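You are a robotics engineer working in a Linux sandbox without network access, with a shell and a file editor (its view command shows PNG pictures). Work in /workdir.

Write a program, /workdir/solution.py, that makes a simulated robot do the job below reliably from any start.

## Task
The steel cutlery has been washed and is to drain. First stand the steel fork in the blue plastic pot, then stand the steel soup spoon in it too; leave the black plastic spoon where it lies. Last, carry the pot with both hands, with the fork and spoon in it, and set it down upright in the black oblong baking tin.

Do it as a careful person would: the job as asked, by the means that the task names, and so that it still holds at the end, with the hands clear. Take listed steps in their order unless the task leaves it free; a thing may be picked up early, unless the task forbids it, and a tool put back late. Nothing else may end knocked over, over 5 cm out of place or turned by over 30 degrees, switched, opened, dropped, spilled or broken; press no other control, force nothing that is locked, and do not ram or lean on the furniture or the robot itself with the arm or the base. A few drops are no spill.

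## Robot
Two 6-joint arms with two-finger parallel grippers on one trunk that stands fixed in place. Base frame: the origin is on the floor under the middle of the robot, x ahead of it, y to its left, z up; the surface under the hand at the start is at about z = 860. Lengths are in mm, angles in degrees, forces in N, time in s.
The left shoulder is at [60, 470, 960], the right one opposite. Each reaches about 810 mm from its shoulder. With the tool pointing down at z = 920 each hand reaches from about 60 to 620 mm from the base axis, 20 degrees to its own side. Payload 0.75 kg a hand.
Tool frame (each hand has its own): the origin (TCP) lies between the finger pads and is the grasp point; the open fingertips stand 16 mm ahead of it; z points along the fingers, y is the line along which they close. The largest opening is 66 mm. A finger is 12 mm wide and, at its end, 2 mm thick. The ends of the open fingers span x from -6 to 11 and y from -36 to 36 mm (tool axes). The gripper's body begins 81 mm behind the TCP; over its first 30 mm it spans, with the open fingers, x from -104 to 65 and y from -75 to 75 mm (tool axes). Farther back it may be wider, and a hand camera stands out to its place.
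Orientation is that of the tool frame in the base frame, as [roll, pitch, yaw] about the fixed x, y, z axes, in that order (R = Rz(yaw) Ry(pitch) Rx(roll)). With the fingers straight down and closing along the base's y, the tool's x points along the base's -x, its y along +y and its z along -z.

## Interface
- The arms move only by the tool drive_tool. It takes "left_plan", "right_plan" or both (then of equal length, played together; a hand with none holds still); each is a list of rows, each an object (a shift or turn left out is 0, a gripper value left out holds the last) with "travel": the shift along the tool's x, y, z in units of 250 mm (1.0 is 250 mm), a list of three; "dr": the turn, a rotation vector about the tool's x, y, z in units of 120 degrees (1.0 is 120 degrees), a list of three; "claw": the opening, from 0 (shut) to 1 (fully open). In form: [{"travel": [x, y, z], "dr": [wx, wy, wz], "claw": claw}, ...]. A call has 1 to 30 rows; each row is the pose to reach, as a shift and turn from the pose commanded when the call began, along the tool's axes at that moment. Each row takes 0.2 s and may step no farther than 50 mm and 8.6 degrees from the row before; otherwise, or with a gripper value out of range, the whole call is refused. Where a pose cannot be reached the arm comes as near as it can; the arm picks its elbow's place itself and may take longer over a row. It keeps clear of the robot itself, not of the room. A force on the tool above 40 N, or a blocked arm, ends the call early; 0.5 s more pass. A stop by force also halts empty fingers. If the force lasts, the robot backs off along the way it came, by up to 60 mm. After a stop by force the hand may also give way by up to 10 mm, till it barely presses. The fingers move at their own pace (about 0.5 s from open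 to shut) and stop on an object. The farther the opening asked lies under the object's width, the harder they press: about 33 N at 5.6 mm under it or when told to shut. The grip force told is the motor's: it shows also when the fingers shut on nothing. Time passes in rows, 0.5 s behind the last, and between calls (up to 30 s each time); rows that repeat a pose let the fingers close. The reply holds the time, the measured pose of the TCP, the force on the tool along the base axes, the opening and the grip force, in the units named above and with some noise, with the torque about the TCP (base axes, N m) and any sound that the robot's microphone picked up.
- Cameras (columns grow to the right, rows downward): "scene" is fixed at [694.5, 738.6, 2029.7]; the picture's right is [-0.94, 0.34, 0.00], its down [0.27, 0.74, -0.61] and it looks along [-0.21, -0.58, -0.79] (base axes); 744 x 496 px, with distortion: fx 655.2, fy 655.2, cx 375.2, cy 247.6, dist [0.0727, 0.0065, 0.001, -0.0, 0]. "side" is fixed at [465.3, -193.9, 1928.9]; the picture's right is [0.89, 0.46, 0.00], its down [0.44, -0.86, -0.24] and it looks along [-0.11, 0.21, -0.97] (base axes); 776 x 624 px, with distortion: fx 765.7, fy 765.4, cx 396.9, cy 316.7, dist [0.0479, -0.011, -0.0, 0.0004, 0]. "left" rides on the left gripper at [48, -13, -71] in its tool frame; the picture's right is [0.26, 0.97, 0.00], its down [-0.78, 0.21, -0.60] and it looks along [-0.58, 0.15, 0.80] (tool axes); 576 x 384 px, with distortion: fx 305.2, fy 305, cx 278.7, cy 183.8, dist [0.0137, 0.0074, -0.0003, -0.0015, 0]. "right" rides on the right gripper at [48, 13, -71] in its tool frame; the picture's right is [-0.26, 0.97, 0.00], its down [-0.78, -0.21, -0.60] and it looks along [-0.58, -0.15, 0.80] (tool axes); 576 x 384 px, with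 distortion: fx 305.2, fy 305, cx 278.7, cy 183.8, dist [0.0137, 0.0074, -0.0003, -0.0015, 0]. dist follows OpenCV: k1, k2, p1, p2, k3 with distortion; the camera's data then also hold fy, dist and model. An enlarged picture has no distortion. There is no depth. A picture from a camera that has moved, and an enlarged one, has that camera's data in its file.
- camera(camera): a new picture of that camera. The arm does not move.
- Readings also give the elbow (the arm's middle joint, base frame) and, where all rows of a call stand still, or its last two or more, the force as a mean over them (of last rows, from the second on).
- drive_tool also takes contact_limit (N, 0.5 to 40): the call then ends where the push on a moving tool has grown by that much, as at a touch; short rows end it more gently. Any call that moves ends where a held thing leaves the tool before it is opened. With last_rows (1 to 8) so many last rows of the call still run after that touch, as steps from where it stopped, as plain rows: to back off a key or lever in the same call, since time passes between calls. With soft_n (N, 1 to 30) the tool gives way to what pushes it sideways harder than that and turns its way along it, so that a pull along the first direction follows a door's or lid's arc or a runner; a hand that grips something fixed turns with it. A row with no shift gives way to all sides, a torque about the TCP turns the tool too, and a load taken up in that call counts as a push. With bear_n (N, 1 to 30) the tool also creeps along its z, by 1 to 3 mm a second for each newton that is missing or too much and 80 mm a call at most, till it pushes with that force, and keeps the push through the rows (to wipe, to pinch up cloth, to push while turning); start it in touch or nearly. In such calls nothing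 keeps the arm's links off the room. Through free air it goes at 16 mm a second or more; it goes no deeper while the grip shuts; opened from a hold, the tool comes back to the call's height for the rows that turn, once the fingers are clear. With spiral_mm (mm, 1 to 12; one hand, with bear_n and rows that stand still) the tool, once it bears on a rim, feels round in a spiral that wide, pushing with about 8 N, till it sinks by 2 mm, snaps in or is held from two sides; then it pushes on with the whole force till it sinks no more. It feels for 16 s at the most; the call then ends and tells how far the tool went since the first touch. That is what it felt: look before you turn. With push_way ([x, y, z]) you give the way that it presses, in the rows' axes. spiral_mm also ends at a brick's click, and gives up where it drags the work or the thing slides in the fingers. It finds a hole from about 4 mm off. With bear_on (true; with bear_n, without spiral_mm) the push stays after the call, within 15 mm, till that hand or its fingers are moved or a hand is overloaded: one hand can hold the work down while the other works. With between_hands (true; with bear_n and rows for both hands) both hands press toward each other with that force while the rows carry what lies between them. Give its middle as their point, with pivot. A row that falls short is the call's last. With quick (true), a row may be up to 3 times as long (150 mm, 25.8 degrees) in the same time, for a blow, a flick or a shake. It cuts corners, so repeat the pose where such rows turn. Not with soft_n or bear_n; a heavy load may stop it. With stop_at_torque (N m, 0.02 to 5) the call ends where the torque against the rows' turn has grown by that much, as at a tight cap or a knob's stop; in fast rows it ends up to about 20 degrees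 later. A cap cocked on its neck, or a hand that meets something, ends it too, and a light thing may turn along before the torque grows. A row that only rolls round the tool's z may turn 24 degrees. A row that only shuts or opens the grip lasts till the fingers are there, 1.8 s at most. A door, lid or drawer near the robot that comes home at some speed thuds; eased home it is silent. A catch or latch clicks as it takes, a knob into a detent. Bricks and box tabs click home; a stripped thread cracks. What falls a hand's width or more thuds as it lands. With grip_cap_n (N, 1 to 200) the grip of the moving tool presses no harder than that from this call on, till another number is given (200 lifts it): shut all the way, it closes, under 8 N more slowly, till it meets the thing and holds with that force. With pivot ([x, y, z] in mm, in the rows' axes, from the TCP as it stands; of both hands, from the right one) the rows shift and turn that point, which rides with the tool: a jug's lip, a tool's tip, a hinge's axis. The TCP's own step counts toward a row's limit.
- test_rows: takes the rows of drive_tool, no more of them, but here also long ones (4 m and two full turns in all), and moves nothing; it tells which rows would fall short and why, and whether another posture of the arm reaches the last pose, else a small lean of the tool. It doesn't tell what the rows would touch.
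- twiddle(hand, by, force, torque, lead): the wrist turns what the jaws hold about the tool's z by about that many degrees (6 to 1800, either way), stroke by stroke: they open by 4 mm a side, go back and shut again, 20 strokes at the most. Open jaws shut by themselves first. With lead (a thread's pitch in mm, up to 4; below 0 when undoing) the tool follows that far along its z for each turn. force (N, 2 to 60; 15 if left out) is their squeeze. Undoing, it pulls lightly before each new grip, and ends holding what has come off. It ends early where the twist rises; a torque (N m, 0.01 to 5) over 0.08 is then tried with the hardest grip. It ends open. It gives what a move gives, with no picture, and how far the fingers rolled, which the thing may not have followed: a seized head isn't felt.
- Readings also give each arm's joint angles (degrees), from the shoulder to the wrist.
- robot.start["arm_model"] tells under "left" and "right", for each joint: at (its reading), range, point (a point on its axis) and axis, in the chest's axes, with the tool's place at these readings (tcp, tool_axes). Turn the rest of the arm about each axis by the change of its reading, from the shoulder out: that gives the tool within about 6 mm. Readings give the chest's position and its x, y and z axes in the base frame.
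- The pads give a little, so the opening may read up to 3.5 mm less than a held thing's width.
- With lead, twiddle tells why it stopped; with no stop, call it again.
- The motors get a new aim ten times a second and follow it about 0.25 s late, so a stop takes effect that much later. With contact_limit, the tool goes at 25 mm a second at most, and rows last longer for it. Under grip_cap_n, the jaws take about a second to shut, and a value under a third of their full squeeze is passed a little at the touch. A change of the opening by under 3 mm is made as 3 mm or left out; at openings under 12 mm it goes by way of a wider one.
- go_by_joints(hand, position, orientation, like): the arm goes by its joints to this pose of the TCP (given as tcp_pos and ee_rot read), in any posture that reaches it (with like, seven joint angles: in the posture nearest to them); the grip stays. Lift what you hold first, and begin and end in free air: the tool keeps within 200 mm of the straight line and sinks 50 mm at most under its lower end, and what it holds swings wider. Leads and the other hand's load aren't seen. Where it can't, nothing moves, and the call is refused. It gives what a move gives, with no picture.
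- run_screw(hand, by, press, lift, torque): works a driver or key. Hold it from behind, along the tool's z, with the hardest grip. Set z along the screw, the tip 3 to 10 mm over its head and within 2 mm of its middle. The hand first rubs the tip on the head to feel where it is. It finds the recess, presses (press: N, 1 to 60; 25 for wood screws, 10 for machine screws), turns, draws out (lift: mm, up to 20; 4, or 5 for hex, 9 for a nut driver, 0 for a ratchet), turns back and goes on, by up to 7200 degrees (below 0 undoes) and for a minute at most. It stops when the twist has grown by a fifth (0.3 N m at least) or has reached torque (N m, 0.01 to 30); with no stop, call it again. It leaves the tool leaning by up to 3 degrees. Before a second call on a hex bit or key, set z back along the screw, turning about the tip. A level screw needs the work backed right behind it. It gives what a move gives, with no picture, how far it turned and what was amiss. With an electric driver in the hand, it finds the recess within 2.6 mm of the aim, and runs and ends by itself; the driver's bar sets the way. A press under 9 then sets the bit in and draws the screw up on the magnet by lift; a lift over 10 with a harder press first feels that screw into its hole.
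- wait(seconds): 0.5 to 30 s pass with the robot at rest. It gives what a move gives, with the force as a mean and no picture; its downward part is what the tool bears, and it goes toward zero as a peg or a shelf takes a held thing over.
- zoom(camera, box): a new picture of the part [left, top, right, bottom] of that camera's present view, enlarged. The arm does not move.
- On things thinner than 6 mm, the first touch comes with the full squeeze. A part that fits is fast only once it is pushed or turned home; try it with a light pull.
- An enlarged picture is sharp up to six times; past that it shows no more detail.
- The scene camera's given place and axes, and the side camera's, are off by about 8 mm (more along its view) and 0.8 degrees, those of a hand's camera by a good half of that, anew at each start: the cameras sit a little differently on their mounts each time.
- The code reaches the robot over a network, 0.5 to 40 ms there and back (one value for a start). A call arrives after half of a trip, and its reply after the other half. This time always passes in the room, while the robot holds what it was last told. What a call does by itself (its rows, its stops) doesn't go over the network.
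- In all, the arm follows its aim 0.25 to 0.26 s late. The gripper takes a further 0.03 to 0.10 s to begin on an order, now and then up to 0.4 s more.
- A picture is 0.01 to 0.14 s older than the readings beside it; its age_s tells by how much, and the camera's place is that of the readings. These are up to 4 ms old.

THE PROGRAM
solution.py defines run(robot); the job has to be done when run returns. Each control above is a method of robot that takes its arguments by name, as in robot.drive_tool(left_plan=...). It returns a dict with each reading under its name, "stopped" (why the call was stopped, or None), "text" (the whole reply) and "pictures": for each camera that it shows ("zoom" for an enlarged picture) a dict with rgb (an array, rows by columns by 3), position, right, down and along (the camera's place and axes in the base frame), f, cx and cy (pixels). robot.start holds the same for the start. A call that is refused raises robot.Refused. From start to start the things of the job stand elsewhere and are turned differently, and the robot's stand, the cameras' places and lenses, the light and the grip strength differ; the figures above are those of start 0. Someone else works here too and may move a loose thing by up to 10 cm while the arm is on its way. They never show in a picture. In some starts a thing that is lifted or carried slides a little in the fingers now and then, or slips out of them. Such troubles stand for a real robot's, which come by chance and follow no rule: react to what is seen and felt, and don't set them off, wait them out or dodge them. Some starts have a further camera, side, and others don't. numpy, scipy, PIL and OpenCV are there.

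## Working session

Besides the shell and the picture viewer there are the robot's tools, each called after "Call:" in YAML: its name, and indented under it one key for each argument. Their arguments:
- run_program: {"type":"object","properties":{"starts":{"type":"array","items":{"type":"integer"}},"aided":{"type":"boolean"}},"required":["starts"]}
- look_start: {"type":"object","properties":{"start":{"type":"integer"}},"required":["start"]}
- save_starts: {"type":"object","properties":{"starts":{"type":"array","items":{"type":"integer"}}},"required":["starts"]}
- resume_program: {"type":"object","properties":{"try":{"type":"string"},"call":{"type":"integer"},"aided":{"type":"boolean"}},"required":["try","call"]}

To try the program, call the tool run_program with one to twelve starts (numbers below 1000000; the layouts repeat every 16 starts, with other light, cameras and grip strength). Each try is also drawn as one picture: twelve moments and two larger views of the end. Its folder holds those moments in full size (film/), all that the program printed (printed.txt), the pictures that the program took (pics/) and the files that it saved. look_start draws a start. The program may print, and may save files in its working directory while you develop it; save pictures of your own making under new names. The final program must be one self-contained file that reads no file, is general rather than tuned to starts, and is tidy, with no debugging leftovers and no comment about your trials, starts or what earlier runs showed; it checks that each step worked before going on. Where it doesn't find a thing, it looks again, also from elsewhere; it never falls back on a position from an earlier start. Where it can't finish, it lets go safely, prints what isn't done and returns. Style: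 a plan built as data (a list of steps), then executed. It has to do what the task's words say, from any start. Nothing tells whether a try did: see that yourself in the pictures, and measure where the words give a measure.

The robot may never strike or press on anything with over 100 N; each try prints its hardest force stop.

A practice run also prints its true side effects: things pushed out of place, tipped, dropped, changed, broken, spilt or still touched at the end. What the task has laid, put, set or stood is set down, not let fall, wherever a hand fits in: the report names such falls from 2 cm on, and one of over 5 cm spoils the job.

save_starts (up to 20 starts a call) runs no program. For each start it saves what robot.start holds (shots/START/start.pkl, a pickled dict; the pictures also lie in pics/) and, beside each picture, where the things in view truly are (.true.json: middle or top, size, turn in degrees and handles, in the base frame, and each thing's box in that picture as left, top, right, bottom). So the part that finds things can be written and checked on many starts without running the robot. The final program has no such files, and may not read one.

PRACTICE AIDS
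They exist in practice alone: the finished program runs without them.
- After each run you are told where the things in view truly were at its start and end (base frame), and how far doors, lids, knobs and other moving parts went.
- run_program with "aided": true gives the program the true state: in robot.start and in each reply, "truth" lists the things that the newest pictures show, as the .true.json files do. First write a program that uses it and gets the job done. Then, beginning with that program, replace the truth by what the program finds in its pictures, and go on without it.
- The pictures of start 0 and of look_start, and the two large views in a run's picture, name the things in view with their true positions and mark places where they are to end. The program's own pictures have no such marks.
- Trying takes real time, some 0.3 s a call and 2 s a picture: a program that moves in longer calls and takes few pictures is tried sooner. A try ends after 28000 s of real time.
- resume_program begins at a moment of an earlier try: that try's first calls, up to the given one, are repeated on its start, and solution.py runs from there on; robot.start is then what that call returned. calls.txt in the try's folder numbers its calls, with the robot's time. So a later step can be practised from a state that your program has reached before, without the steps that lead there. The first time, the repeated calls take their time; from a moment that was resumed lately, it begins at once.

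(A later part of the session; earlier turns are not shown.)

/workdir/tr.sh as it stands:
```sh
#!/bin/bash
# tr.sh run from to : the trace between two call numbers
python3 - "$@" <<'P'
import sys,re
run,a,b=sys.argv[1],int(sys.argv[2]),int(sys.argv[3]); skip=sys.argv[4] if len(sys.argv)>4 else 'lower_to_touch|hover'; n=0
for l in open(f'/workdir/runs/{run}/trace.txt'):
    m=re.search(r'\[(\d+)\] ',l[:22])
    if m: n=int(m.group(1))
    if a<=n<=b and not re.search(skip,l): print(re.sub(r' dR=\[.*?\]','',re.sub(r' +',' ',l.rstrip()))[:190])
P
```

```bash
cd /workdir && ls runs | tail -20; ./tr.sh 012_start7 145 215
```

```text
006_start2
007_start0
008_start2
008_start4
009_start0
009_start2
010_start0
010_start2
011_start1
011_start3
011_start4
011_start5
011_start6
011_start7
011_start8
011_start9
012_start3
012_start4
012_start5
012_start7
[145] t=192.7 move<stand_in_pot r n=5 p=[ 321.1 36. 1107.3] d=[ 0.4 -1.6 -0.7] F=[2.3, 0.0, -7.7] gap=66.0 g=0.2
[146] t=199.2 travel<park<survey r n=30 p=[ 189.5 -283.4 1082.2] d=[69.5 46.6 7.2] F=[4.6, 11.1, 6.0] gap=66.0 g=0.1
[147] t=202.2 travel<park<survey r n=12 p=[ 121.6 -328.7 1076.2] d=[1.6 1.3 1.2] F=[2.6, 9.2, 5.1] gap=66.0 g=0.1
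 TRUTH [149] fork ([375.0, 54.0, 942.0], 164.0, 58) [859.0, 1025.0]
 TRUTH [149] soup spoon ([372.0, 40.0, 944.0], -179.0, 60) [859.0, 1029.0]
 [150] best_of find_pot 1.00/0.96 [] -> <[358.8 50.4 859.9] h0 t0.1>
 [150] find_pot [] -> <[358.8 50.4 859.9] h0 t0.1>
 [150] best_of find_tin 1.00/1.00 1.00/0.60 1.00/1.00 1.00/0.50 1.00/0.42 1.00/0.42 1.00/0.39 1.00/0.20 1.00/0.42 1.00/0.25 1.00/0.46 1.00/0.23 1.00/1.00 1.00/0.40 1.00/0.26 [] -> <[600.5 17
 [151] recognise ['spoon'] -> None
 [152] recognise ['spoon'] -> None
 [153] recognise ['spoon'] -> None
 [154] recognise ['spoon'] -> None
 [155] recognise ['spoon'] -> None
 [155] survey [] -> {pot: <[358.8 50.4 859.9] h0 t0.1>, tin: <[600.5 170.5 856.3] h113 t1.4>}
== take the pot in both hands
 [157] best_of find_pot 1.00/0.96 [] -> <[358.8 50.5 859.9] h0 t0.1>
 [157] find_pot [] -> <[358.8 50.5 859.9] h0 t0.1>
 [157] best_of find_tin 1.00/1.00 1.00/0.60 1.00/1.00 1.00/0.50 1.00/0.44 1.00/0.42 1.00/0.39 1.00/0.19 1.00/0.42 1.00/0.25 1.00/0.42 1.00/0.38 1.00/0.42 1.00/0.21 1.00/0.26 [] -> <[600.5 17
 [157] survey [] -> {pot: <[358.8 50.5 859.9] h0 t0.1>, tin: <[600.5 170.6 856.3] h113 t1.4>}
 [157] choose_headings [] -> {left: -70, right: 80}
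[158] t=211.9 travel<take_pot l n=30 p=[ 211.8 147.5 1074.5] d=[-107. -12.7 11.1] F=[-0.4, 0.0, 5.9] gap=66.0 g=0.1
[159] t=215.6 travel<take_pot l n=16 p=[ 319.1 159.9 1063.1] d=[ 0.3 -0.3 -0.3] F=[0.1, -1.6, 6.4] gap=66.0 g=0.1
[160] t=222.2 travel<take_pot r n=30 p=[ 238.5 -77.6 1081.2] d=[-99.9 -13.2 17.7] F=[-8.8, -10.1, -3.6] gap=66.0 g=0.1
[161] t=225.5 travel<take_pot r n=14 p=[ 339.7 -64.2 1063.1] d=[ 1.3 0.2 -0.4] F=[-7.0, -8.6, -0.5] gap=66.0 g=0.1
[164] t=228.2 move<settle<take_pot l n=10 p=[320.4 160.2 955. ] d=[1.6 0. 1.6] F=[2.2, -1.0, 7.7] gap=66.0 g=0.1
[164] t=228.2 move<settle<take_pot r n=10 p=[340.1 -66.2 956.2] d=[ 1.7 -1.8 2.7] F=[0.7, 1.6, 6.6] gap=66.0 g=0.0
[165] t=229.3 move<settle<take_pot l n=3 p=[318.4 159.4 952.5] d=[ 1.2 -0.8 0.8] F=[2.3, -0.6, 6.4] gap=66.0 g=0.1
[165] t=229.3 move<settle<take_pot r n=3 p=[337.3 -63.6 952.5] d=[ 0.5 -1. 1.6] F=[1.2, 0.5, 5.6] gap=66.0 g=0.0
 [166] best_of pot_near 0.59/0.94 0.59/0.94 0.59/0.94 [] -> <[344.3 34.8 863.1] h-0 t3.6>
 [167] best_of pot_near 0.51/0.57 0.49/0.96 0.53/0.55 [] -> <[351.9 50.5 842.7] h0 t8.2>
[170] t=232.0 move<settle<take_pot l n=6 p=[321. 112.5 955.4] d=[-0.6 1.7 -1.1] F=[-6.6, 9.3, 1.6] gap=66.0 g=0.1
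[170] t=232.0 move<settle<take_pot r n=6 p=[327.4 -21.8 936.8] d=[-0.2 -1.6 1.4] F=[-7.2, -11.4, 3.7] gap=66.0 g=0.0
[171] t=233.2 move<settle<take_pot l n=3 p=[321.8 110.4 956.3] d=[-0.3 1.3 -1.3] F=[-6.7, 10.2, -0.2] gap=66.0 g=0.1
[171] t=233.2 move<settle<take_pot r n=3 p=[327.7 -19.5 935. ] d=[-0.1 -0.8 1. ] F=[-6.8, -10.4, 3.8] gap=66.0 g=0.0
 [172] best_of pot_near 0.54/0.88 0.55/0.86 0.59/0.49 [] -> <[346.2 35. 864. ] h-0 t4.2>
 [173] best_of pot_near 0.53/0.89 0.49/0.52 0.53/0.88 [] -> <[350.2 51. 848.1] h0 t8.0>
[174] t=235.5 move<settle<take_pot l n=5 p=[330. 93.4 956.6] d=[-0.1 1.4 -0.7] F=[-7.0, 9.6, 0.8] gap=66.0 g=0.1
[174] t=235.5 move<settle<take_pot r n=5 p=[329.7 0.5 942. ] d=[ 0.1 -0.2 1.1] F=[-8.3, -11.0, 2.3] gap=66.0 g=0.1
 [175] best_of pot_in_cradle 0.44/0.83 0.44/0.84 [] -> <[345.7 36.4 863.4] h-70 t3.7>
 [176] best_of pot_in_cradle 0.42/0.85 0.42/0.85 [] -> <[352.7 51.6 850.2] h80 t8.3>
 [176] best_of find_tin 1.00/1.00 1.00/0.60 1.00/1.00 1.00/0.50 1.00/0.44 1.00/0.42 0.97/0.40 1.00/0.19 1.00/0.42 1.00/0.25 1.00/0.42 0.97/0.39 1.00/0.42 1.00/0.21 1.00/0.26 [] -> <[600.5 17
 [176] best_of find_tin 1.00/1.00 1.00/0.41 1.00/0.94 1.00/0.99 1.00/0.97 1.00/0.44 1.00/0.28 1.00/0.42 1.00/0.39 1.00/0.44 1.00/0.41 1.00/0.40 1.00/0.18 1.00/0.41 1.00/0.22 [] -> <[586.1 16
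[177] t=238.6 move<take_pot l n=5 p=[333.6 87.1 955.7] d=[ 0.8 2.6 -1.6] F=[-8.8, 12.4, 1.3] gap=66.0 g=0.1
[177] t=238.6 move<take_pot r n=5 p=[333.9 6.8 940. ] d=[ 2.9 -1.7 -0.9] F=[-8.1, -15.1, 3.0] gap=66.0 g=0.0
[178] t=239.7 move<take_pot l n=3 p=[334.1 86.8 956.6] d=[ 2. 0.8 -0.7] F=[8.8, -4.5, -5.1] gap=66.0 g=0.1
[178] t=239.7 move<take_pot r n=3 p=[333.7 6.8 940.8] d=[ 1.9 -0.2 -0.1] F=[6.1, 7.0, -5.1] gap=66.0 g=0.0
[179] t=240.9 move<take_pot l n=3 p=[333.1 86.6 957.3] d=[ 1. 0.3 -0. ] F=[8.5, -4.6, -4.4] gap=66.0 g=0.2
[179] t=240.9 move<take_pot r n=3 p=[332.9 6.4 940.2] d=[ 1.2 -0.2 -0.7] F=[9.0, 6.1, -6.9] gap=66.0 g=0.1
[180] t=242.0 move<take_pot l n=3 p=[332.9 86.6 957.4] d=[0.9 0.1 0.1] F=[7.2, -3.2, -4.9] gap=66.0 g=0.1
[180] t=242.0 move<take_pot r n=3 p=[332.7 6.4 940.3] d=[ 0.9 -0.1 -0.6] F=[8.0, 5.8, -6.7] gap=66.0 g=0.0
[181] t=244.2 grip<take_pot l n=7 p=[333.4 87.3 957.7] d=[1.4 0.8 0.4] F=[5.5, -2.4, -4.5] gap=62.6 g=2.0
[181] t=244.2 grip<take_pot r n=7 p=[333.4 5.4 940.5] d=[ 1.6 -1.1 -0.4] F=[6.9, 3.8, -4.7] gap=62.6 g=1.7
== set the pot down in the tin
[182] t=245.5 move<shift_pot<carry_pot l n=4 p=[333. 88.1 967.3] d=[ 1. 1.5 -0. ] F=[0.7, 6.4, -9.9] gap=62.6 g=1.7
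[182] t=245.5 move<shift_pot<carry_pot r n=4 p=[333.2 5.2 947.4] d=[ 1.4 -1.2 -3.5] F=[3.4, -4.7, -10.7] gap=62.6 g=2.0
 TRUTH [183] fork ([377.0, 55.0, 944.0], 165.0, 58) [861.0, 1026.0]
 TRUTH [183] cutlery pot ([355.0, 51.0, 919.0], -85.0, 2) [859.0, 979.0]
 TRUTH [183] soup spoon ([374.0, 41.0, 945.0], -178.0, 60) [860.0, 1030.0]
 [183] best_of pot_in_cradle 0.36/0.84 0.36/0.86 [] -> <[346.1 39.4 864.1] h-70 t2.4>
 [184] best_of pot_in_cradle 0.38/0.73 0.38/0.75 [] -> <[354.9 53.5 851.8] h80 t7.5>
 [184] steady meant=[358.8 50.5 870. ] h0 trims [array([-1.1, 1.1, 3.7]), array([-0.8, -0.8, 5.1])]
[185] t=247.7 move<shift_pot<carry_pot l n=5 p=[331.4 88.8 980.6] d=[ 0.5 1.1 -0.4] F=[-1.1, 8.1, -9.3] gap=62.6 g=2.3
[185] t=247.7 move<shift_pot<carry_pot r n=5 p=[332.7 4.2 959. ] d=[ 1.7 -1.4 -6.9] F=[2.3, -6.4, -13.2] gap=62.6 g=2.5
 TRUTH [186] fork ([375.0, 56.0, 945.0], 163.0, 58) [862.0, 1027.0]
 TRUTH [186] cutlery pot ([353.0, 52.0, 920.0], -85.0, 4) [859.0, 982.0]
 TRUTH [186] soup spoon ([373.0, 42.0, 946.0], 179.0, 60) [860.0, 1031.0]
 [186] best_of pot_in_cradle 0.40/0.44 0.31/0.98 [] -> <[342.2 44. 864.3] h-70 t3.5>
 TRUTH [187] fork ([375.0, 57.0, 945.0], 162.0, 59) [863.0, 1028.0]
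 TRUTH [187] cutlery pot ([353.0, 53.0, 921.0], -85.0, 5) [859.0, 982.0]
 TRUTH [187] soup spoon ([373.0, 42.0, 946.0], 178.0, 61) [860.0, 1032.0]
 [187] best_of pot_in_cradle 0.39/0.35 0.35/0.88 [] -> <[355. 56.6 853.7] h80 t7.3>
 [187] steady meant=[358.8 50.5 880. ] h0 trims [array([-1. , 0.8, 7. ]), array([-0.2, -1. , 7. ])]
[188] t=250.1 move<shift_pot<carry_pot l n=6 p=[327.6 86.8 998.8] d=[-2.3 -1.7 0.8] F=[1.6, 1.6, -9.3] gap=61.9 g=0.1
[188] t=250.1 move<shift_pot<carry_pot r n=6 p=[327.4 7.6 981.1] d=[-3.4 3. -1.8] F=[1.2, 0.0, -10.0] gap=61.9 g=0.1
 TRUTH [189] fork ([372.0, 57.0, 941.0], 169.0, 58) [859.0, 1024.0]
 TRUTH [189] cutlery pot ([351.0, 54.0, 918.0], -82.0, 0) [860.0, 975.0]
 TRUTH [189] soup spoon ([370.0, 45.0, 944.0], -174.0, 60) [859.0, 1029.0]
 [189] best_of pot_in_cradle 0.33/0.36 0.31/0.42 [] -> None
 [190] best_of pot_in_cradle 0.38/0.34 0.36/0.40 [] -> None
[191] t=252.7 grip<back_away<let_go_of_pot l n=7 p=[330.9 89. 999.5] d=[1. 0.5 1.5] F=[1.4, -5.2, -5.1] gap=66.0 g=0.0
[191] t=252.7 grip<back_away<let_go_of_pot r n=7 p=[331.1 5. 981.7] d=[ 0.3 0.4 -1.2] F=[2.4, 1.8, -8.6] gap=66.0 g=0.0
[192] t=254.8 move<back_away<let_go_of_pot l n=8 p=[ 315.9 131.4 1007.3] d=[1.6 0.7 1.3] F=[8.3, -11.6, -2.2] gap=66.0 g=0.0
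[192] t=254.8 move<back_away<let_go_of_pot r n=8 p=[322.7 -38.6 988.6] d=[-0.3 1.1 -2.3] F=[10.3, 13.0, -4.3] gap=66.0 g=0.1
Could not set the pot down in the tin: the pot is no longer between the hands.
== see the pot stand in the tin
[193] t=256.5 move<rise<park l n=5 p=[ 314.1 132.2 1058.1] d=[-0.2 1.5 -1.9] F=[1.3, 0.9, -8.2] gap=66.0 g=0.0
[194] t=263.1 travel<park<survey l n=30 p=[ 110.2 233.9 1061.6] d=[ -9.8 -96.1 -13.4] F=[0.6, -0.3, -9.6] gap=66.0 g=0.1
[195] t=267.0 travel<park<survey l n=17 p=[ 120.2 329.9 1075.3] d=[ 0.2 -0.1 0.3] F=[0.1, -2.1, -7.3] gap=66.0 g=0.0
[197] t=269.3 move<rise<park r n=5 p=[ 323.7 -40.8 1056.4] d=[ 0.7 -1.1 -3.6] F=[-0.5, 3.5, -8.8] gap=66.0 g=0.0
[198] t=275.9 travel<park<survey r n=30 p=[ 113.3 -223. 1071.3] d=[ -6.7 107. -3.7] F=[7.0, 10.0, 4.1] gap=66.0 g=0.0
[199] t=279.6 travel<park<survey r n=16 p=[ 119.9 -328.7 1074.9] d=[-0.1 1.3 -0.1] F=[3.1, 8.8, 4.5] gap=66.0 g=0.0
 [202] best_of find_pot 1.00/1.00 [] -> <[338. 44.5 860. ] h0 t0.0>
 [202] find_pot [] -> <[338. 44.5 860. ] h0 t0.0>
 [202] best_of find_tin 1.00/1.00 1.00/0.41 1.00/0.95 1.00/0.99 1.00/0.82 1.00/0.44 1.00/0.28 1.00/0.42 1.00/0.39 1.00/0.44 1.00/0.41 1.00/0.41 1.00/0.19 1.00/0.41 1.00/0.22 [] -> <[586.1 16
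 [202] survey [] -> {pot: <[338. 44.5 860. ] h0 t0.0>, tin: <[586.1 162. 859.7] h114 t0.3>}
Could not see the pot stand in the tin: it stands elsewhere.
== take the pot in both hands
 [204] best_of find_pot 1.00/0.97 [] -> <[356.4 54.2 859.9] h0 t0.1>
 [204] find_pot [] -> <[356.4 54.2 859.9] h0 t0.1>
 [204] best_of find_tin 1.00/1.00 1.00/0.61 1.00/1.00 1.00/0.50 1.00/0.42 1.00/0.42 1.00/0.39 1.00/0.19 1.00/0.42 1.00/0.24 1.00/0.47 1.00/0.22 1.00/1.00 1.00/0.40 1.00/0.22 [] -> <[600.5 17
 [204] survey [] -> {pot: <[356.4 54.2 859.9] h0 t0.1>, tin: <[600.5 170.6 856.3] h113 t1.4>}
 [204] choose_headings [] -> {left: -70, right: 80}
[205] t=288.4 travel<take_pot l n=30 p=[ 209.6 151.1 1073.5] d=[-106.8 -12.8 10.1] F=[0.6, -0.4, 6.5] gap=66.0 g=0.0
[206] t=292.1 travel<take_pot l n=16 p=[ 316.7 164.9 1063.1] d=[ 0.3 1. -0.3] F=[2.9, 2.6, 4.5] gap=66.0 g=0.0
[207] t=298.8 travel<take_pot r n=30 p=[ 236.7 -76.9 1079.8] d=[-99.3 -16.2 16.3] F=[-7.0, -8.5, -2.0] gap=66.0 g=0.1
[208] t=302.1 travel<take_pot r n=14 p=[ 336.1 -61.7 1063.4] d=[ 0.1 -1. -0.1] F=[-9.1, -9.4, -1.7] gap=66.0 g=0.1
[211] t=304.8 move<settle<take_pot l n=10 p=[316.5 164.1 953.9] d=[0.1 0.2 0.5] F=[0.9, -3.3, 7.9] gap=66.0 g=0.1
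[211] t=304.8 move<settle<take_pot r n=10 p=[337.6 -60.8 954.9] d=[ 1.6 -0.1 1.4] F=[1.5, 1.2, 6.7] gap=66.0 g=0.1
[212] t=305.9 move<settle<take_pot l n=3 p=[317. 163.9 952.3] d=[ 0.7 0.2 -0.5] F=[0.9, 0.7, 5.5] gap=66.0 g=0.1
[212] t=305.9 move<settle<take_pot r n=3 p=[333.9 -60.4 952.8] d=[-0.6 0.1 0.7] F=[2.2, 1.3, 6.1] gap=66.0 g=0.0
[213] t=307.1 move<settle<take_pot l n=3 p=[314.8 164. 951.7] d=[-0.9 0.3 -2.2] F=[5.2, -1.5, -9.9] gap=66.0 g=0.1
[213] t=307.1 move<settle<take_pot r n=3 p=[335.7 -61.6 952.9] d=[-0.9 -0.8 0.1] F=[-10.1, -6.7, 3.5] gap=66.0 g=0.1
 [214] best_of pot_near 0.60/0.93 0.59/0.91 0.60/0.93 [] -> <[341.9 38.6 862.8] h-0 t3.6>
 [215] best_of pot_near 0.51/0.56 0.48/0.95 0.52/0.55 [] -> <[349.4 55. 842.8] h0 t8.1>
```

```bash
cd /workdir && cat runs/012_start7/printed.txt; cat tmp/lib.py; cat tmp/tb.py; cat pic.py
```

```text
[113] Could not stand the spoon in the pot: the pot is not under the hand.
[192] Could not set the pot down in the tin: the pot is no longer between the hands.
[202] Could not see the pot stand in the tin: it stands elsewhere.
[240] Could not set the pot down in the tin: the pot is no longer between the hands.
[250] Could not see the pot stand in the tin: it stands elsewhere.
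[290] Could not set the pot down in the tin: the pot is no longer between the hands.
[300] Could not see the pot stand in the tin: it stands elsewhere.
[338] Could not set the pot down in the tin: the pot is no longer between the hands.
[348] Could not see the pot stand in the tin: it stands elsewhere.
[384] Could not set the pot down in the tin: the pot is no longer between the hands.
[394] Could not see the pot stand in the tin: it stands elsewhere.
[431] Could not set the pot down in the tin: the pot is no longer between the hands.
[441] Could not see the pot stand in the tin: it stands elsewhere.
[478] Could not set the pot down in the tin: the pot is no longer between the hands.
[488] Could not see the pot stand in the tin: it stands elsewhere.
[525] Could not set the pot down in the tin: the pot is no longer between the hands.
[535] Could not see the pot stand in the tin: it stands elsewhere.
[535] Not done: take the pot in both hands; set the pot down in the tin; see the pot stand in the tin.
import sys,pickle,json,time,glob,os
os.chdir('/workdir')
exec(''.join(open(f'src/{n}.py').read() for n in ('a_head','b_vision','c_arm','d_job')))
np.set_printoptions(precision=1,suppress=True,linewidth=190)
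def load(run):
    d=f'runs/{run}'; start,log=pickle.load(open(d+'/log.pkl','rb'))
    files=sorted(glob.glob(d+'/pics/*.png'),key=lambda f:int(os.path.basename(f).split('_')[0]))
    rd=lambda f: cv2.imread(f)[...,::-1].copy()
    for c,p in start['pictures'].items(): p['rgb']=rd(f'{d}/pics/000_{c}.png')
    files=[f for f in files if not os.path.basename(f).startswith('000_')]
    i=0
    for n,k,r in log:
        if isinstance(r,dict) and r.get('pictures'):
            for c,p in r['pictures'].items():
                assert files[i].endswith(c+'.png'),(files[i],c); p['rgb']=rd(files[i]); p['file']=files[i]; i+=1
    return start,[None]+log
class FR:
    class Refused(Exception): pass
    def __init__(s,start): s.start=start
def view_at(start,log,n,rig=None):
    """the view of call n as the program had it"""
    rig=rig or Rig(FR(start)); v=None
    for name,k,r in log[1:n+1]:
        if not isinstance(r,dict): continue
        if 'left_tcp_pos' in r:
            for a in rig.arms.values(): a.read(r)
        if name=='camera' and k['camera'] in HANDS and (len(rig.mount_errors[k['camera']])<5 or r is log[n][2]): v=rig.hand_view(rig.arms[k['camera']],r['pictures'][k['camera']])
    name,k,r=log[n]
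    if not(name=='camera' and k['camera'] in HANDS): v=View(list(r['pictures'].values())[0])
    return v,rig
def truth_at(start,log,n):
    t={}
    for r in [start]+[x[2] for x in log[1:n+1]]:
        if isinstance(r,dict):
            for th in r.get('truth') or []: t[th['name']]=th
    return t
def draw(v,items=(),mask=True,scale=1):
    im=v.rgb[...,::-1].astype(np.uint8).copy()
    if mask:
        cs,_=cv2.findContours((v.clear<.5).astype(np.uint8),cv2.RETR_LIST,cv2.CHAIN_APPROX_NONE); cv2.drawContours(im,cs,-1,(255,0,255),1)
    im=cv2.resize(im,None,fx=scale,fy=scale)
    for pts,col in items:
        for p in v.project(pts): cv2.circle(im,(int((p[0]+.5)*scale),int((p[1]+.5)*scale)),1,col,-1)
    return im
def sheet(ims,cols,out,w=576):
    ims=[cv2.resize(i,(w,int(i.shape[0]*w/i.shape[1]))) for i in ims]; h=max(i.shape[0] for i in ims)
    ims=[np.pad(i,((0,h-i.shape[0]),(0,0),(0,0))) for i in ims]
    while len(ims)%cols: ims.append(np.zeros_like(ims[0]))
    cv2.imwrite(out,np.vstack([np.hstack(ims[i:i+cols]) for i in range(0,len(ims),cols)]))
import sys; sys.path.insert(0,'/workdir/tmp')
from lib import *
NM={'fork':'fork','soup spoon':'spoon','salad spoon':'spoon'}
def stats(v,P):
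    x=np.linspace(8,110,30); z=0*x
    mid,l,r=(P.place(np.stack([x,z+y,z],1)) for y in (0,15,-15))
    px=[v.project(p)[None] for p in (mid,l,r)]
    ok=np.all([sample(v.clear,p)[0]>.99 for p in px],0)
    if ok.sum()<10: return None
    a,b,c=(sample(v.logs,p)[0][ok] for p in px)
    return np.median(a-(b+c)/2,0), np.median(a,0)
out=[]
def test(v,T,tag):
    for name,kind in NM.items():
        t=T.get(name)
        if not t or t['centre'][2]>870: continue
        P=on_counter(*t['centre'][:2],t['yaw'],5).then(Pose(np.array([-95.,0,0])))
        if sample(v.clear,v.project(P.place([[10,0,0],[95,0,0],[180,0,0]]))[None]).min()<.99: continue
        fs=[fit_piece(v,kind,P.shifted([dx,dy,0])) for dx,dy in ((0,0),(12,0),(-12,0),(0,12),(0,-12))]
        f=max(fs,key=lambda f:f.support)
        if f.good(.5,.7):
            s=stats(v,f.pose)
            if s: out.append((name,tag,f.support,*s))
for s in range(16):
    d=pickle.load(open(f'shots/{s}/start.pkl','rb')); T={}
    for c in ['scene','side','left','right']:
        for th in json.load(open(f'shots/{s}/pics/000_{c}.true.json'))['things']: T[th['name']]=th
    for c,p in d['pictures'].items(): test(View(p),T,f's{s}{c}')
for run in sorted(glob.glob('runs/01[12]*')):
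    run=run[5:]; start,log=load(run); rig=Rig(FR(start)); T={t['name']:t for t in start['truth']}; k=0
    for n in range(1,min(len(log),200)):
        name,kw,r=log[n]
        if not isinstance(r,dict): continue
        if 'left_tcp_pos' in r:
            for a in rig.arms.values(): a.read(r)
        for t in r.get('truth') or []: T[t['name']]=t
        if name=='zoom': test(View(r['pictures']['zoom']),T,f'{run}:{n}z')
        elif name=='camera' and kw['camera'] in HANDS and rig.arms[kw['camera']].gap>30: test(rig.hand_view(rig.arms[kw['camera']],r['pictures'][kw['camera']]),T,f'{run}:{n}h')
np.set_printoptions(precision=2)
pickle.dump(out,open('tmp/tb.pkl','wb'))
for grp in (('fork','soup spoon'),('salad spoon',)):
    o=sorted([x for x in out if x[0] in grp],key=lambda x:x[3][1]); print(grp,len(o))
    for x in o[:10]+o[-10:]: print('  ',x[0],x[1],f'{x[2]:.2f}',x[3],x[4])
"""pic.py cols width run:call[,call..] ... -> tmp/a.png ; call ranges a-b give all hand pictures, a+b all pictures"""
import sys; sys.path.insert(0,'/workdir/tmp')
from lib import *
ims=[]
for a in sys.argv[3:]:
    run,calls=a.split(':'); start,log=load(run)
    ns=[]
    for c in calls.split(','):
        if '-' in c: lo,hi=map(int,c.split('-')); ns+=[n for n in range(lo,min(hi+1,len(log))) if log[n][0]=='camera' and log[n][1]['camera'] in HANDS]
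        elif '+' in c: lo,hi=map(int,c.split('+')); ns+=[n for n in range(lo,min(hi+1,len(log))) if log[n][0] in('camera','zoom')]
        else: ns.append(int(c))
    for n in ns:
        im=list(log[n][2]['pictures'].values())[0]['rgb'][...,::-1].copy(); cv2.putText(im,f'{run}:{n}',(5,22),0,.7,(0,255,0),2); ims.append(im)
sheet(ims,int(sys.argv[1]),'tmp/a.png',int(sys.argv[2]))
```

```bash
cd /workdir && cat exp4.py | head -80; sed -n 140,180p runs/012_start7/calls.txt | cut -c1-160; cat tmp/fc.py
```

```text
def run(robot):
    g=Rig(robot); rng=np.random.default_rng(1); D=[]
    for h in SG: print(h, fk(h,q_of(g.last,h))[0]-g.pose(h)[0])
    def rec(tag):
        for h in SG: D.append(dict(h=h,tag=tag,qc=ik(h,*g.cmd[h]),q=q_of(g.last,h),pose=g.pose(h),cmd=g.cmd[h],F=g.last[h+'_contact_force'],T=g.last[h+'_wrist_torque']))
    for x,y,z,hd in ((280,130,1100,70),(400,130,1100,60),(520,130,1100,70),(620,130,1100,60),(350,260,1100,None),(450,200,1080,None)):
        for h in SG:
            R=down(SG[h]*hd,62) if hd else down(0,0)
            g.joints(h,[x,-SG[h]*y,z],R)
        rec('joints')
        for k in range(14):
            paths={}
            for h in SG:
                q=ik(h,*g.cmd[h])
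                if k==0: q0={**(q0 if h=='right' else {}),h:q}
                q1=q0[h]+rng.choice([-1,1],6)*rng.uniform(1.5,3.5,6)*[1,1,1.3,1.5,1.5,1.5]
                n=(3,8)[k%2]
                paths[h]=[fk(h,q+(q1-q)*t) for t in np.arange(1,n+1)/n]
                paths[h]=paths[h] if k%4<2 else paths[h]+[paths[h][-1]]*2
            try: g.play(paths)
            except robot.Refused as e: continue
            rec(k)
    pickle.dump(D,open('fric.pkl','wb'))
140 185.8 s drive_tool
141 186.7 s drive_tool
142 186.8 s camera
143 189.0 s drive_tool
144 191.1 s drive_tool
145 192.7 s drive_tool
146 199.2 s drive_tool
147 202.2 s drive_tool
148 202.9 s go_by_joints
149 203.0 s camera
150 203.0 s camera
151 203.9 s zoom
152 204.1 s zoom
153 204.2 s zoom
154 204.3 s zoom
155 204.5 s zoom
156 204.6 s camera
157 204.6 s camera
158 211.9 s drive_tool
159 215.6 s drive_tool
160 222.2 s drive_tool
161 225.5 s drive_tool
162 225.6 s camera
163 225.6 s camera
164 228.2 s drive_tool
165 229.3 s drive_tool
166 229.4 s camera
167 229.8 s camera
168 230.2 s camera
169 230.3 s camera
170 232.0 s drive_tool
171 233.2 s drive_tool
172 233.2 s camera
173 233.6 s camera
174 235.5 s drive_tool
175 235.6 s camera
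176 235.9 s camera
177 238.6 s drive_tool
178 239.7 s drive_tool
179 240.9 s drive_tool
180 242.0 s drive_tool
import sys; sys.path.insert(0,'/workdir/tmp')
from lib import *
for run in sys.argv[1:]:
    start,log=pickle.load(open(f'runs/{run}/log.pkl','rb')); rig=Rig.__new__(Rig); arms={h:Arm(h,start) for h in HANDS}; prev=None
    for n,(name,k,r) in enumerate(log,1):
        if name!='drive_tool' or not isinstance(r,dict): continue
        for a in arms.values(): a.read(r)
        p=np.mean([a.pose.at for a in arms.values()],0)
        if 'left_plan' in k and 'right_plan' in k and prev is not None and p[0]-prev[0]>8 and norm(arms['left'].pose.at-arms['right'].pose.at)<120:
            print(run,n,p,' | '.join(f"st{a.stretch(a.pose):.0f} F{a.force} {norm(a.force):.0f} g{r[h+'_gripper_force']}" for h,a in arms.items()))
        prev=p
```

```bash
cd /workdir && ./tr.sh 012_start5 150 330 'lower_to_touch|hover|best_of|TRUTH.*(fork|spoon)' | sed -n 1,150p
```

```text
[150] t=194.1 move<settle<take_pot l n=3 p=[212.9 233.1 952.1] d=[-0.1 2.3 0.1] F=[0.7, 3.5, 3.4] gap=65.9 g=0.0
[150] t=194.1 move<settle<take_pot r n=3 p=[252.9 5.3 952. ] d=[ 1.5 -1.1 -0.4] F=[2.5, 3.5, 6.1] gap=65.5 g=0.0
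[155] t=196.6 move<settle<take_pot l n=6 p=[231.5 192.5 957.6] d=[-1.3 1.2 -1.5] F=[-6.3, 9.2, -0.3] gap=65.9 g=0.1
[155] t=196.6 move<settle<take_pot r n=6 p=[259.7 59.7 954.4] d=[-0.7 -0.8 -0.6] F=[-6.4, -15.5, 1.8] gap=65.5 g=0.1
[156] t=197.7 move<settle<take_pot l n=3 p=[232.4 191.4 959.2] d=[-1.7 1.3 -1.5] F=[-6.1, 6.3, -2.6] gap=65.9 g=0.1
[156] t=197.7 move<settle<take_pot r n=3 p=[260.3 60.8 954.9] d=[-0.8 -0.5 -0.6] F=[-7.2, -14.0, 1.6] gap=65.5 g=0.1
[159] t=199.9 move<settle<take_pot l n=5 p=[243.2 173.6 961. ] d=[-0.1 1.1 -0.5] F=[-4.6, 10.2, 0.1] gap=65.9 g=0.1
[159] t=199.9 move<settle<take_pot r n=5 p=[262.4 80.2 955.6] d=[ 0.1 -1.1 -0.2] F=[-6.6, -16.1, 1.8] gap=65.5 g=0.0
[162] t=203.0 move<take_pot l n=5 p=[247.5 167.6 960.6] d=[ 1.4 2.6 -0.9] F=[-7.8, 14.9, 1.7] gap=65.9 g=0.2
[162] t=203.0 move<take_pot r n=5 p=[264. 86.6 954. ] d=[ 1.7 -2.7 -1.8] F=[-8.5, -23.0, 1.5] gap=65.9 g=1.0
[163] t=204.1 move<take_pot l n=3 p=[248.4 168.1 961.4] d=[ 2.4 1.2 -0.1] F=[4.8, -3.9, -4.1] gap=65.9 g=1.0
[163] t=204.1 move<take_pot r n=3 p=[264.7 86.9 955.5] d=[ 2.3 -0.6 -0.3] F=[6.6, 10.1, -5.2] gap=65.9 g=1.5
[164] t=205.2 move<take_pot l n=3 p=[247.8 168.2 961.9] d=[1.8 0.7 0.4] F=[9.4, -2.1, -5.1] gap=65.9 g=0.4
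[164] t=205.2 move<take_pot r n=3 p=[263.9 86.9 955.7] d=[ 1.5 0.1 -0.1] F=[8.4, 10.0, -5.4] gap=65.9 g=1.1
[165] t=206.3 move<take_pot l n=3 p=[247.4 168.3 961.8] d=[1.3 0.6 0.3] F=[8.3, -2.3, -5.4] gap=65.9 g=0.2
[165] t=206.3 move<take_pot r n=3 p=[263.6 86.8 956. ] d=[1.3 0.2 0.2] F=[8.5, 11.7, -4.4] gap=65.9 g=0.9
STOP time: 209.6 | left_tcp_pos: [245.9, 169.8, 961.3] | left_ee_rot: [-179.2, 64.8, 110.9] | left_contact_force: [0.9, 0.3, -0.1] | left_mean force: [5.87, 1.09, -3.02] | left_wrist_torque:
[166] t=209.6 grip<take_pot l n=7 p=[245.9 169.8 961.3] d=[-0.1 0.4 -0.6] F=[0.9, 0.3, -0.1] gap=62.5 g=1.7
[166] t=209.6 grip<take_pot r n=7 p=[262.5 85.1 954.5] d=[-0.7 0.2 -0. ] F=[0.4, -1.9, -0.5] gap=62.2 g=0.9
Could not take the pot in both hands: stopped in row 7 (left hand): the held thing left the tool; the commanded pose is now the measured one.
== set the pot down in the tin
[167] t=210.9 move<shift_pot<carry_pot l n=4 p=[246.9 169. 972.5] d=[0.8 1.1 1. ] F=[-2.6, 7.6, -8.1] gap=62.9 g=2.6
[167] t=210.9 move<shift_pot<carry_pot r n=4 p=[263.5 84.8 971.8] d=[ 1.2 -1.7 6. ] F=[2.1, -9.5, -10.3] gap=62.9 g=2.7
 TRUTH [168] cutlery pot ([267.0, 131.0, 930.0], 3.0, 1) [871.0, 988.0]
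 TRUTH [169] cutlery pot ([268.0, 130.0, 930.0], 3.0, 2) [871.0, 990.0]
 [169] steady meant=[253.2 122.8 870. ] h0 trims [array([-1.4, 1.7, -0.8]), array([-1.1, -0.3, -1.4])]
[170] t=212.7 move<shift_pot<carry_pot l n=4 p=[246. 169.4 981.3] d=[ 1.3 -0.1 0.6] F=[-1.3, 7.5, -12.0] gap=62.9 g=3.2
[170] t=212.7 move<shift_pot<carry_pot r n=4 p=[262.6 85.1 980.8] d=[ 1.4 -1.1 6.4] F=[1.5, -10.0, -10.7] gap=62.9 g=2.5
 TRUTH [171] cutlery pot ([266.0, 131.0, 939.0], 2.0, 0) [881.0, 997.0]
 TRUTH [172] cutlery pot ([267.0, 131.0, 939.0], 2.0, 0) [881.0, 997.0]
 [172] steady meant=[253.2 122.8 880. ] h0 trims [array([-0.8, 0.7, -0.6]), array([-0.7, 0. , -0.4])]
[173] t=214.6 move<shift_pot<carry_pot l n=4 p=[245.1 170. 991.4] d=[ 1.2 -0.2 1.3] F=[0.8, 8.6, -10.8] gap=62.9 g=3.5
[173] t=214.6 move<shift_pot<carry_pot r n=4 p=[262.3 85.4 990. ] d=[ 1.8 -0.8 5.9] F=[2.7, -8.0, -9.4] gap=62.9 g=2.5
 TRUTH [174] cutlery pot ([266.0, 133.0, 949.0], 2.0, 1) [890.0, 1008.0]
 [175] steady meant=[253.2 122.8 890. ] h0 trims [array([-0.6, 0.1, -0.9]), array([-0.1, -0.3, 0.4])]
[176] t=216.4 move<shift_pot<carry_pot l n=4 p=[ 243.9 170.5 1001.1] d=[0.6 0.1 2. ] F=[2.8, 6.8, -10.8] gap=62.9 g=2.7
[176] t=216.4 move<shift_pot<carry_pot r n=4 p=[ 261. 85.6 1001.1] d=[ 0.7 -0.3 6.6] F=[0.8, -5.6, -9.8] gap=62.5 g=2.2
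 TRUTH [177] cutlery pot ([265.0, 133.0, 960.0], 2.0, 1) [901.0, 1018.0]
 [178] steady meant=[253.2 122.8 900. ] h0 trims [array([ 0.2, -0.1, -1.1]), array([ 0.3, -0.4, 0.4])]
[179] t=218.2 move<shift_pot<carry_pot l n=4 p=[ 243.7 169.8 1010. ] d=[ 0.1 -0.5 1.9] F=[0.6, 6.8, -10.3] gap=62.9 g=2.7
[179] t=218.2 move<shift_pot<carry_pot r n=4 p=[ 261.2 84.9 1012.1] d=[ 0.6 -0.6 7.3] F=[0.5, -5.5, -9.9] gap=62.9 g=2.2
 TRUTH [180] cutlery pot ([265.0, 131.0, 970.0], 2.0, 1) [911.0, 1028.0]
 [181] steady meant=[253.2 122.8 910. ] h0 trims [array([ 0.1, 0.4, -0.6]), array([ 0.4, 0.3, -0.1])]
[182] t=219.9 move<shift_pot<carry_pot l n=4 p=[ 244.1 170.2 1020. ] d=[ 0.4 -0.4 2.5] F=[1.2, 6.1, -8.8] gap=62.9 g=3.7
[182] t=219.9 move<shift_pot<carry_pot r n=4 p=[ 261.9 85.3 1022.5] d=[ 0.9 -0.5 7.7] F=[0.2, -5.4, -9.8] gap=62.5 g=2.3
 TRUTH [183] cutlery pot ([266.0, 132.0, 980.0], 2.0, 1) [922.0, 1039.0]
 TRUTH [184] cutlery pot ([266.0, 132.0, 981.0], 2.0, 1) [922.0, 1039.0]
 [184] steady meant=[253.2 122.8 920. ] h0 trims [array([-0.2, 0. , -1.1]), array([ 0.1, -0. , 0.2])]
[185] t=221.8 move<shift_pot<carry_pot l n=5 p=[ 269.3 162.4 1019.4] d=[-1.4 -0.1 3. ] F=[-11.8, 10.6, -4.5] gap=62.9 g=3.5
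[185] t=221.8 move<shift_pot<carry_pot r n=5 p=[ 285.8 77.3 1026.3] d=[-0.5 0.1 11.4] F=[-9.7, -19.3, -0.8] gap=62.5 g=1.6
 TRUTH [186] cutlery pot ([291.0, 122.0, 982.0], 1.0, 3) [921.0, 1042.0]
 [187] steady meant=[279.4 114.2 920. ] h-1 trims [array([ 0.4, -0.1, -0.3]), array([ 1. , 0. , -1.3])]
[188] t=223.6 move<shift_pot<carry_pot l n=5 p=[ 296.5 153.8 1019. ] d=[-1.9 -0.4 3. ] F=[-11.9, 11.6, -3.4] gap=62.9 g=3.7
[188] t=223.6 move<shift_pot<carry_pot r n=5 p=[ 311.7 68.7 1025.3] d=[-0.9 -0. 11.7] F=[-10.1, -20.7, -0.2] gap=62.9 g=3.1
 TRUTH [189] cutlery pot ([318.0, 114.0, 981.0], 0.0, 2) [921.0, 1041.0]
 [190] steady meant=[305.6 105.7 920. ] h-3 trims [array([ 0.2, 0.1, -0.5]), array([ 0.9, 0.4, -0.7])]
[191] t=225.5 move<shift_pot<carry_pot l n=5 p=[ 324.7 144.6 1018.1] d=[-1.1 -1.6 2.6] F=[-12.0, 11.7, -3.6] gap=62.9 g=3.6
[191] t=225.5 move<shift_pot<carry_pot r n=5 p=[ 337.7 59.5 1026.5] d=[-0.9 -1.1 13.6] F=[-8.9, -18.1, 0.6] gap=62.9 g=2.7
 TRUTH [192] cutlery pot ([346.0, 103.0, 981.0], -1.0, 4) [920.0, 1043.0]
 [193] steady meant=[331.9 97.1 920. ] h-4 trims [array([-0.1, 0.4, 0. ]), array([-0. , 0.7, -1.4])]
[194] t=227.4 move<shift_pot<carry_pot l n=5 p=[ 351. 137.1 1020.3] d=[-1.9 -1.2 4.7] F=[-10.9, 10.6, -2.8] gap=63.3 g=3.7
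[194] t=227.4 move<shift_pot<carry_pot r n=5 p=[ 362.6 51.3 1023.5] d=[-1.3 -1.5 12. ] F=[-12.3, -19.5, -1.0] gap=62.5 g=2.2
 TRUTH [195] cutlery pot ([370.0, 98.0, 981.0], -3.0, 1) [922.0, 1040.0]
 TRUTH [196] cutlery pot ([371.0, 98.0, 981.0], -3.0, 1) [922.0, 1040.0]
 [196] steady meant=[358.1 88.5 920. ] h-5 trims [array([ 0.2, -0. , -1.3]), array([ 0.6, -0.2, 0.3])]
[197] t=229.4 move<shift_pot<carry_pot l n=5 p=[ 380.1 128.7 1018.6] d=[-0.3 -1.3 4.3] F=[-13.8, 12.0, -2.4] gap=63.3 g=2.8
[197] t=229.4 move<shift_pot<carry_pot r n=5 p=[ 389.9 43. 1024.6] d=[ 0.2 -1.1 12.8] F=[-13.7, -19.1, -1.3] gap=62.5 g=1.9
 TRUTH [198] cutlery pot ([399.0, 88.0, 981.0], -4.0, 2) [922.0, 1040.0]
 [199] steady meant=[384.3 80. 920. ] h-7 trims [array([-0.7, 0. , -0.4]), array([-0.4, 0.2, -0.1])]
[200] t=231.0 move<shift_pot<carry_pot l n=4 p=[ 404.2 122.6 1019.5] d=[-2.7 0.8 5.7] F=[-12.1, 10.7, -2.5] gap=63.3 g=3.6
[200] t=231.0 move<shift_pot<carry_pot r n=4 p=[ 412.5 36.3 1023.7] d=[-2.1 0.5 12. ] F=[-16.6, -19.3, -1.9] gap=62.5 g=2.4
 TRUTH [201] cutlery pot ([422.0, 83.0, 981.0], -5.0, 1) [922.0, 1040.0]
 TRUTH [202] cutlery pot ([423.0, 83.0, 981.0], -5.0, 1) [922.0, 1040.0]
 [202] steady meant=[410.5 71.4 920. ] h-8 trims [array([ 0.5, -0.8, -1.1]), array([ 1. , -1. , 0.4])]
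[203] t=232.9 move<shift_pot<carry_pot l n=5 p=[ 433.5 111.9 1016.8] d=[-1.2 -0.8 4. ] F=[-13.5, 10.8, -2.9] gap=63.3 g=3.4
[203] t=232.9 move<shift_pot<carry_pot r n=5 p=[ 438.8 26. 1024.8] d=[-1.9 -0.4 12.7] F=[-15.4, -18.4, -2.2] gap=62.5 g=1.9
 TRUTH [204] cutlery pot ([451.0, 70.0, 981.0], -7.0, 2) [920.0, 1041.0]
 TRUTH [205] cutlery pot ([451.0, 70.0, 980.0], -7.0, 2) [920.0, 1040.0]
 [205] steady meant=[436.8 62.8 920. ] h-10 trims [array([ 0.3, -0.1, 0.4]), array([-0.2, 0.2, 0.2])]
[206] t=234.7 move<shift_pot<carry_pot l n=5 p=[ 460.8 103.4 1016.9] d=[-1.5 -0.9 3.8] F=[-14.6, 11.6, -2.8] gap=63.3 g=4.1
[206] t=234.7 move<shift_pot<carry_pot r n=5 p=[ 464. 17. 1024.7] d=[-1.7 -1.2 12.3] F=[-17.2, -17.9, -1.6] gap=62.5 g=1.8
 TRUTH [207] cutlery pot ([477.0, 62.0, 981.0], -8.0, 2) [921.0, 1040.0]
 [208] steady meant=[463. 54.3 920. ] h-11 trims [array([ 0.2, 0.3, -0.1]), array([0. , 0.2, 0.6])]
[209] t=236.6 move<shift_pot<carry_pot l n=5 p=[ 489. 95.8 1019.2] d=[-0.8 -0.5 6.2] F=[-16.1, 11.9, -3.0] gap=63.3 g=3.1
[209] t=236.6 move<shift_pot<carry_pot r n=5 p=[ 489.7 9.3 1025.2] d=[-1.3 -0.6 12.2] F=[-18.3, -19.5, -3.0] gap=62.9 g=2.7
 TRUTH [210] cutlery pot ([503.0, 55.0, 982.0], -10.0, 2) [923.0, 1042.0]
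 TRUTH [211] cutlery pot ([504.0, 56.0, 982.0], -10.0, 2) [922.0, 1042.0]
 [211] steady meant=[489.2 45.7 920. ] h-12 trims [array([-0. , -0.1, -1.4]), array([-0.4, -0.2, 0.2])]
[212] t=238.4 move<shift_pot<carry_pot l n=5 p=[ 517. 85.4 1018.8] d=[-0.1 -2.4 7.2] F=[-17.8, 12.4, -2.9] gap=63.3 g=3.6
[212] t=238.4 move<shift_pot<carry_pot r n=5 p=[ 514.9 -1.1 1024.9] d=[-1. -2.5 11.7] F=[-19.6, -18.4, -3.2] gap=62.5 g=1.8
 TRUTH [213] cutlery pot ([530.0, 45.0, 983.0], -12.0, 2) [923.0, 1042.0]
 [214] steady meant=[515.4 37.1 920. ] h-14 trims [array([ 0.1, 0.7, -1.3]), array([-0.6, 0.6, 0.3])]
[215] t=240.3 move<shift_pot<carry_pot l n=5 p=[ 543.5 79.5 1015. ] d=[-0.9 -0.6 4.7] F=[-18.7, 14.5, -2.9] gap=63.3 g=3.3
[215] t=240.3 move<shift_pot<carry_pot r n=5 p=[ 539.2 -7. 1024.4] d=[-1.3 -0.6 10.9] F=[-22.5, -19.4, -2.8] gap=62.9 g=2.1
 TRUTH [216] cutlery pot ([555.0, 37.0, 980.0], -13.0, 2) [921.0, 1039.0]
 TRUTH [217] cutlery pot ([556.0, 37.0, 981.0], -13.0, 2) [921.0, 1040.0]
 [217] steady meant=[541.7 28.6 920. ] h-15 trims [array([ 0. , -0.3, 0.6]), array([-0.3, -0.3, 1. ])]
[219] t=242.0 move<shift_pot<carry_pot l n=4 p=[ 545. 78.9 1005.4] d=[ 0.6 -0.9 5.4] F=[4.1, 5.7, 3.7] gap=63.3 g=3.6
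[219] t=242.0 move<shift_pot<carry_pot r n=4 p=[ 541. -7.1 1018.4] d=[ 0.7 -0.4 14.9] F=[5.0, -3.8, 5.5] gap=62.9 g=2.0
 TRUTH [220] cutlery pot ([557.0, 35.0, 972.0], -13.0, 4) [910.0, 1034.0]
 TRUTH [221] cutlery pot ([557.0, 35.0, 972.0], -12.0, 4) [910.0, 1034.0]
 [221] steady meant=[541.7 28.6 909. ] h-15 trims [array([-0.8, -0.2, 0.1]), array([-0.7, 0.1, -1.4])]
[222] t=243.8 move<shift_pot<carry_pot l n=5 p=[544.3 79. 994.4] d=[ 0.7 -0.5 5.3] F=[-5.8, 8.8, 0.3] gap=63.3 g=3.2
[222] t=243.8 move<shift_pot<carry_pot r n=5 p=[ 540.4 -6.8 1006.3] d=[ 0.9 -0.2 15.2] F=[4.5, -4.1, 7.0] gap=62.9 g=2.5
 TRUTH [223] cutlery pot ([557.0, 36.0, 961.0], -12.0, 4) [899.0, 1022.0]
 TRUTH [224] cutlery pot ([557.0, 36.0, 960.0], -12.0, 4) [899.0, 1022.0]
 [224] steady meant=[541.7 28.6 898. ] h-15 trims [array([-0.6, -0.2, 0.2]), array([-0.4, 0.1, -1.1])]
[226] t=245.8 move<shift_pot<carry_pot l n=5 p=[543.9 79. 983.5] d=[ 0.9 -0.4 5.7] F=[5.0, 5.6, 3.3] gap=63.3 g=4.2
[226] t=245.8 move<shift_pot<carry_pot r n=5 p=[539.9 -7.1 992.5] d=[ 0.8 -0.6 14. ] F=[4.5, -3.9, 6.1] gap=62.9 g=2.2
 TRUTH [227] cutlery pot ([556.0, 37.0, 948.0], -13.0, 2) [889.0, 1008.0]
 [228] steady meant=[541.7 28.6 886.5] h-15 trims [array([-0.3, -0.2, 0.1]), array([-0.4, -0.3, -0. ])]
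[229] t=247.4 move<shift_pot<carry_pot l n=4 p=[544.2 78.8 971.9] d=[ 1.5 -0.4 5.5] F=[4.6, 6.0, 3.8] gap=63.3 g=3.9
[229] t=247.4 move<shift_pot<carry_pot r n=4 p=[540.3 -6.8 981. ] d=[ 1.6 0.1 14. ] F=[4.8, -4.2, 6.6] gap=63.3 g=3.5
 TRUTH [230] cutlery pot ([557.0, 36.0, 937.0], -12.0, 2) [877.0, 997.0]
 [231] steady meant=[541.7 28.6 875. ] h-15 trims [array([-0.6, -0.2, 0.3]), array([-0.5, 0.1, 0. ])]
[233] t=248.7 move<shift_pot<set_pot_down l n=2 p=[543.7 79. 970.3] d=[ 1.6 -0. 3.6] F=[8.6, 3.0, -6.1] gap=63.3 g=3.8
[233] t=248.7 move<shift_pot<set_pot_down r n=2 p=[539.7 -6.8 980.2] d=[ 1.5 -0.1 13.2] F=[14.7, 2.1, 0.2] gap=62.9 g=2.1
 TRUTH [234] cutlery pot ([556.0, 36.0, 936.0], -12.0, 3) [875.0, 996.0]
 TRUTH [235] cutlery pot ([556.0, 36.0, 936.0], -13.0, 3) [875.0, 996.0]
 [235] steady meant=[541.7 28.6 875. ] h-15 trims [array([-0.2, -0.2, 1.1]), array([-0.3, -0.2, 0.6])]
[246] t=260.4 grip<back_away<let_go_of_pot l n=7 p=[543.6 76.5 958.9] d=[ 1.5 -2.5 8.2] F=[1.5, -0.1, 2.9] gap=65.9 g=0.1
[246] t=260.4 grip<back_away<let_go_of_pot r n=7 p=[539.7 -6.3 962.1] d=[ 1.5 0.4 11.1] F=[-2.7, -0.9, 3.5] gap=65.9 g=0.0
[247] t=262.5 move<back_away<let_go_of_pot l n=8 p=[539.5 121.9 965.5] d=[ 1.5 -1.9 6.8] F=[19.1, -7.7, -4.2] gap=65.9 g=0.0
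[247] t=262.5 move<back_away<let_go_of_pot r n=8 p=[527.5 -48.1 969.4] d=[ 1.2 2. 10.4] F=[19.4, 13.3, -4.6] gap=65.9 g=0.1
== see the pot stand in the tin
[248] t=264.4 move<rise<park l n=7 p=[ 536.4 124.7 1070.6] d=[-1.6 0.9 10.6] F=[-2.7, -0.4, -7.6] gap=65.9 g=0.0
[249] t=270.9 travel<park<survey l n=30 p=[ 127.9 301.8 1084.2] d=[ 7.9 -28.2 9.2] F=[5.8, -7.4, 5.9] gap=65.9 g=0.1
[250] t=272.8 travel<park<survey l n=7 p=[ 120.8 329.7 1077.1] d=[ 0.8 -0.3 2.1] F=[5.6, -7.8, 7.4] gap=65.9 g=0.1
[252] t=275.5 move<rise<park r n=7 p=[ 527.4 -52. 1068.1] d=[ 1.1 -1.9 8.1] F=[-2.9, 0.4, -10.0] gap=65.9 g=0.0
[253] t=282.2 travel<park<survey r n=30 p=[ 128.6 -288.8 1085.1] d=[ 8.6 41.2 10.1] F=[6.6, 8.8, 8.5] gap=65.9 g=0.0
[254] t=284.3 travel<park<survey r n=8 p=[ 119.8 -329.6 1078.7] d=[-0.2 0.4 3.7] F=[5.9, 9.9, 7.7] gap=65.9 g=0.1
 TRUTH [256] cutlery pot ([555.0, 37.0, 922.0], -13.0, 0) [864.0, 979.0]
 [257] find_pot [] -> <[546.2 35.2 860.1] h0 t0.0>
 [257] survey [] -> {pot: <[546.2 35.2 860.1] h0 t0.0>, tin: <[562.2 22.3 855.7] h94 t1.5>}
== take the left hand away
== take the right hand away
The pot stands in the tin with the fork and the spoon in it.
```

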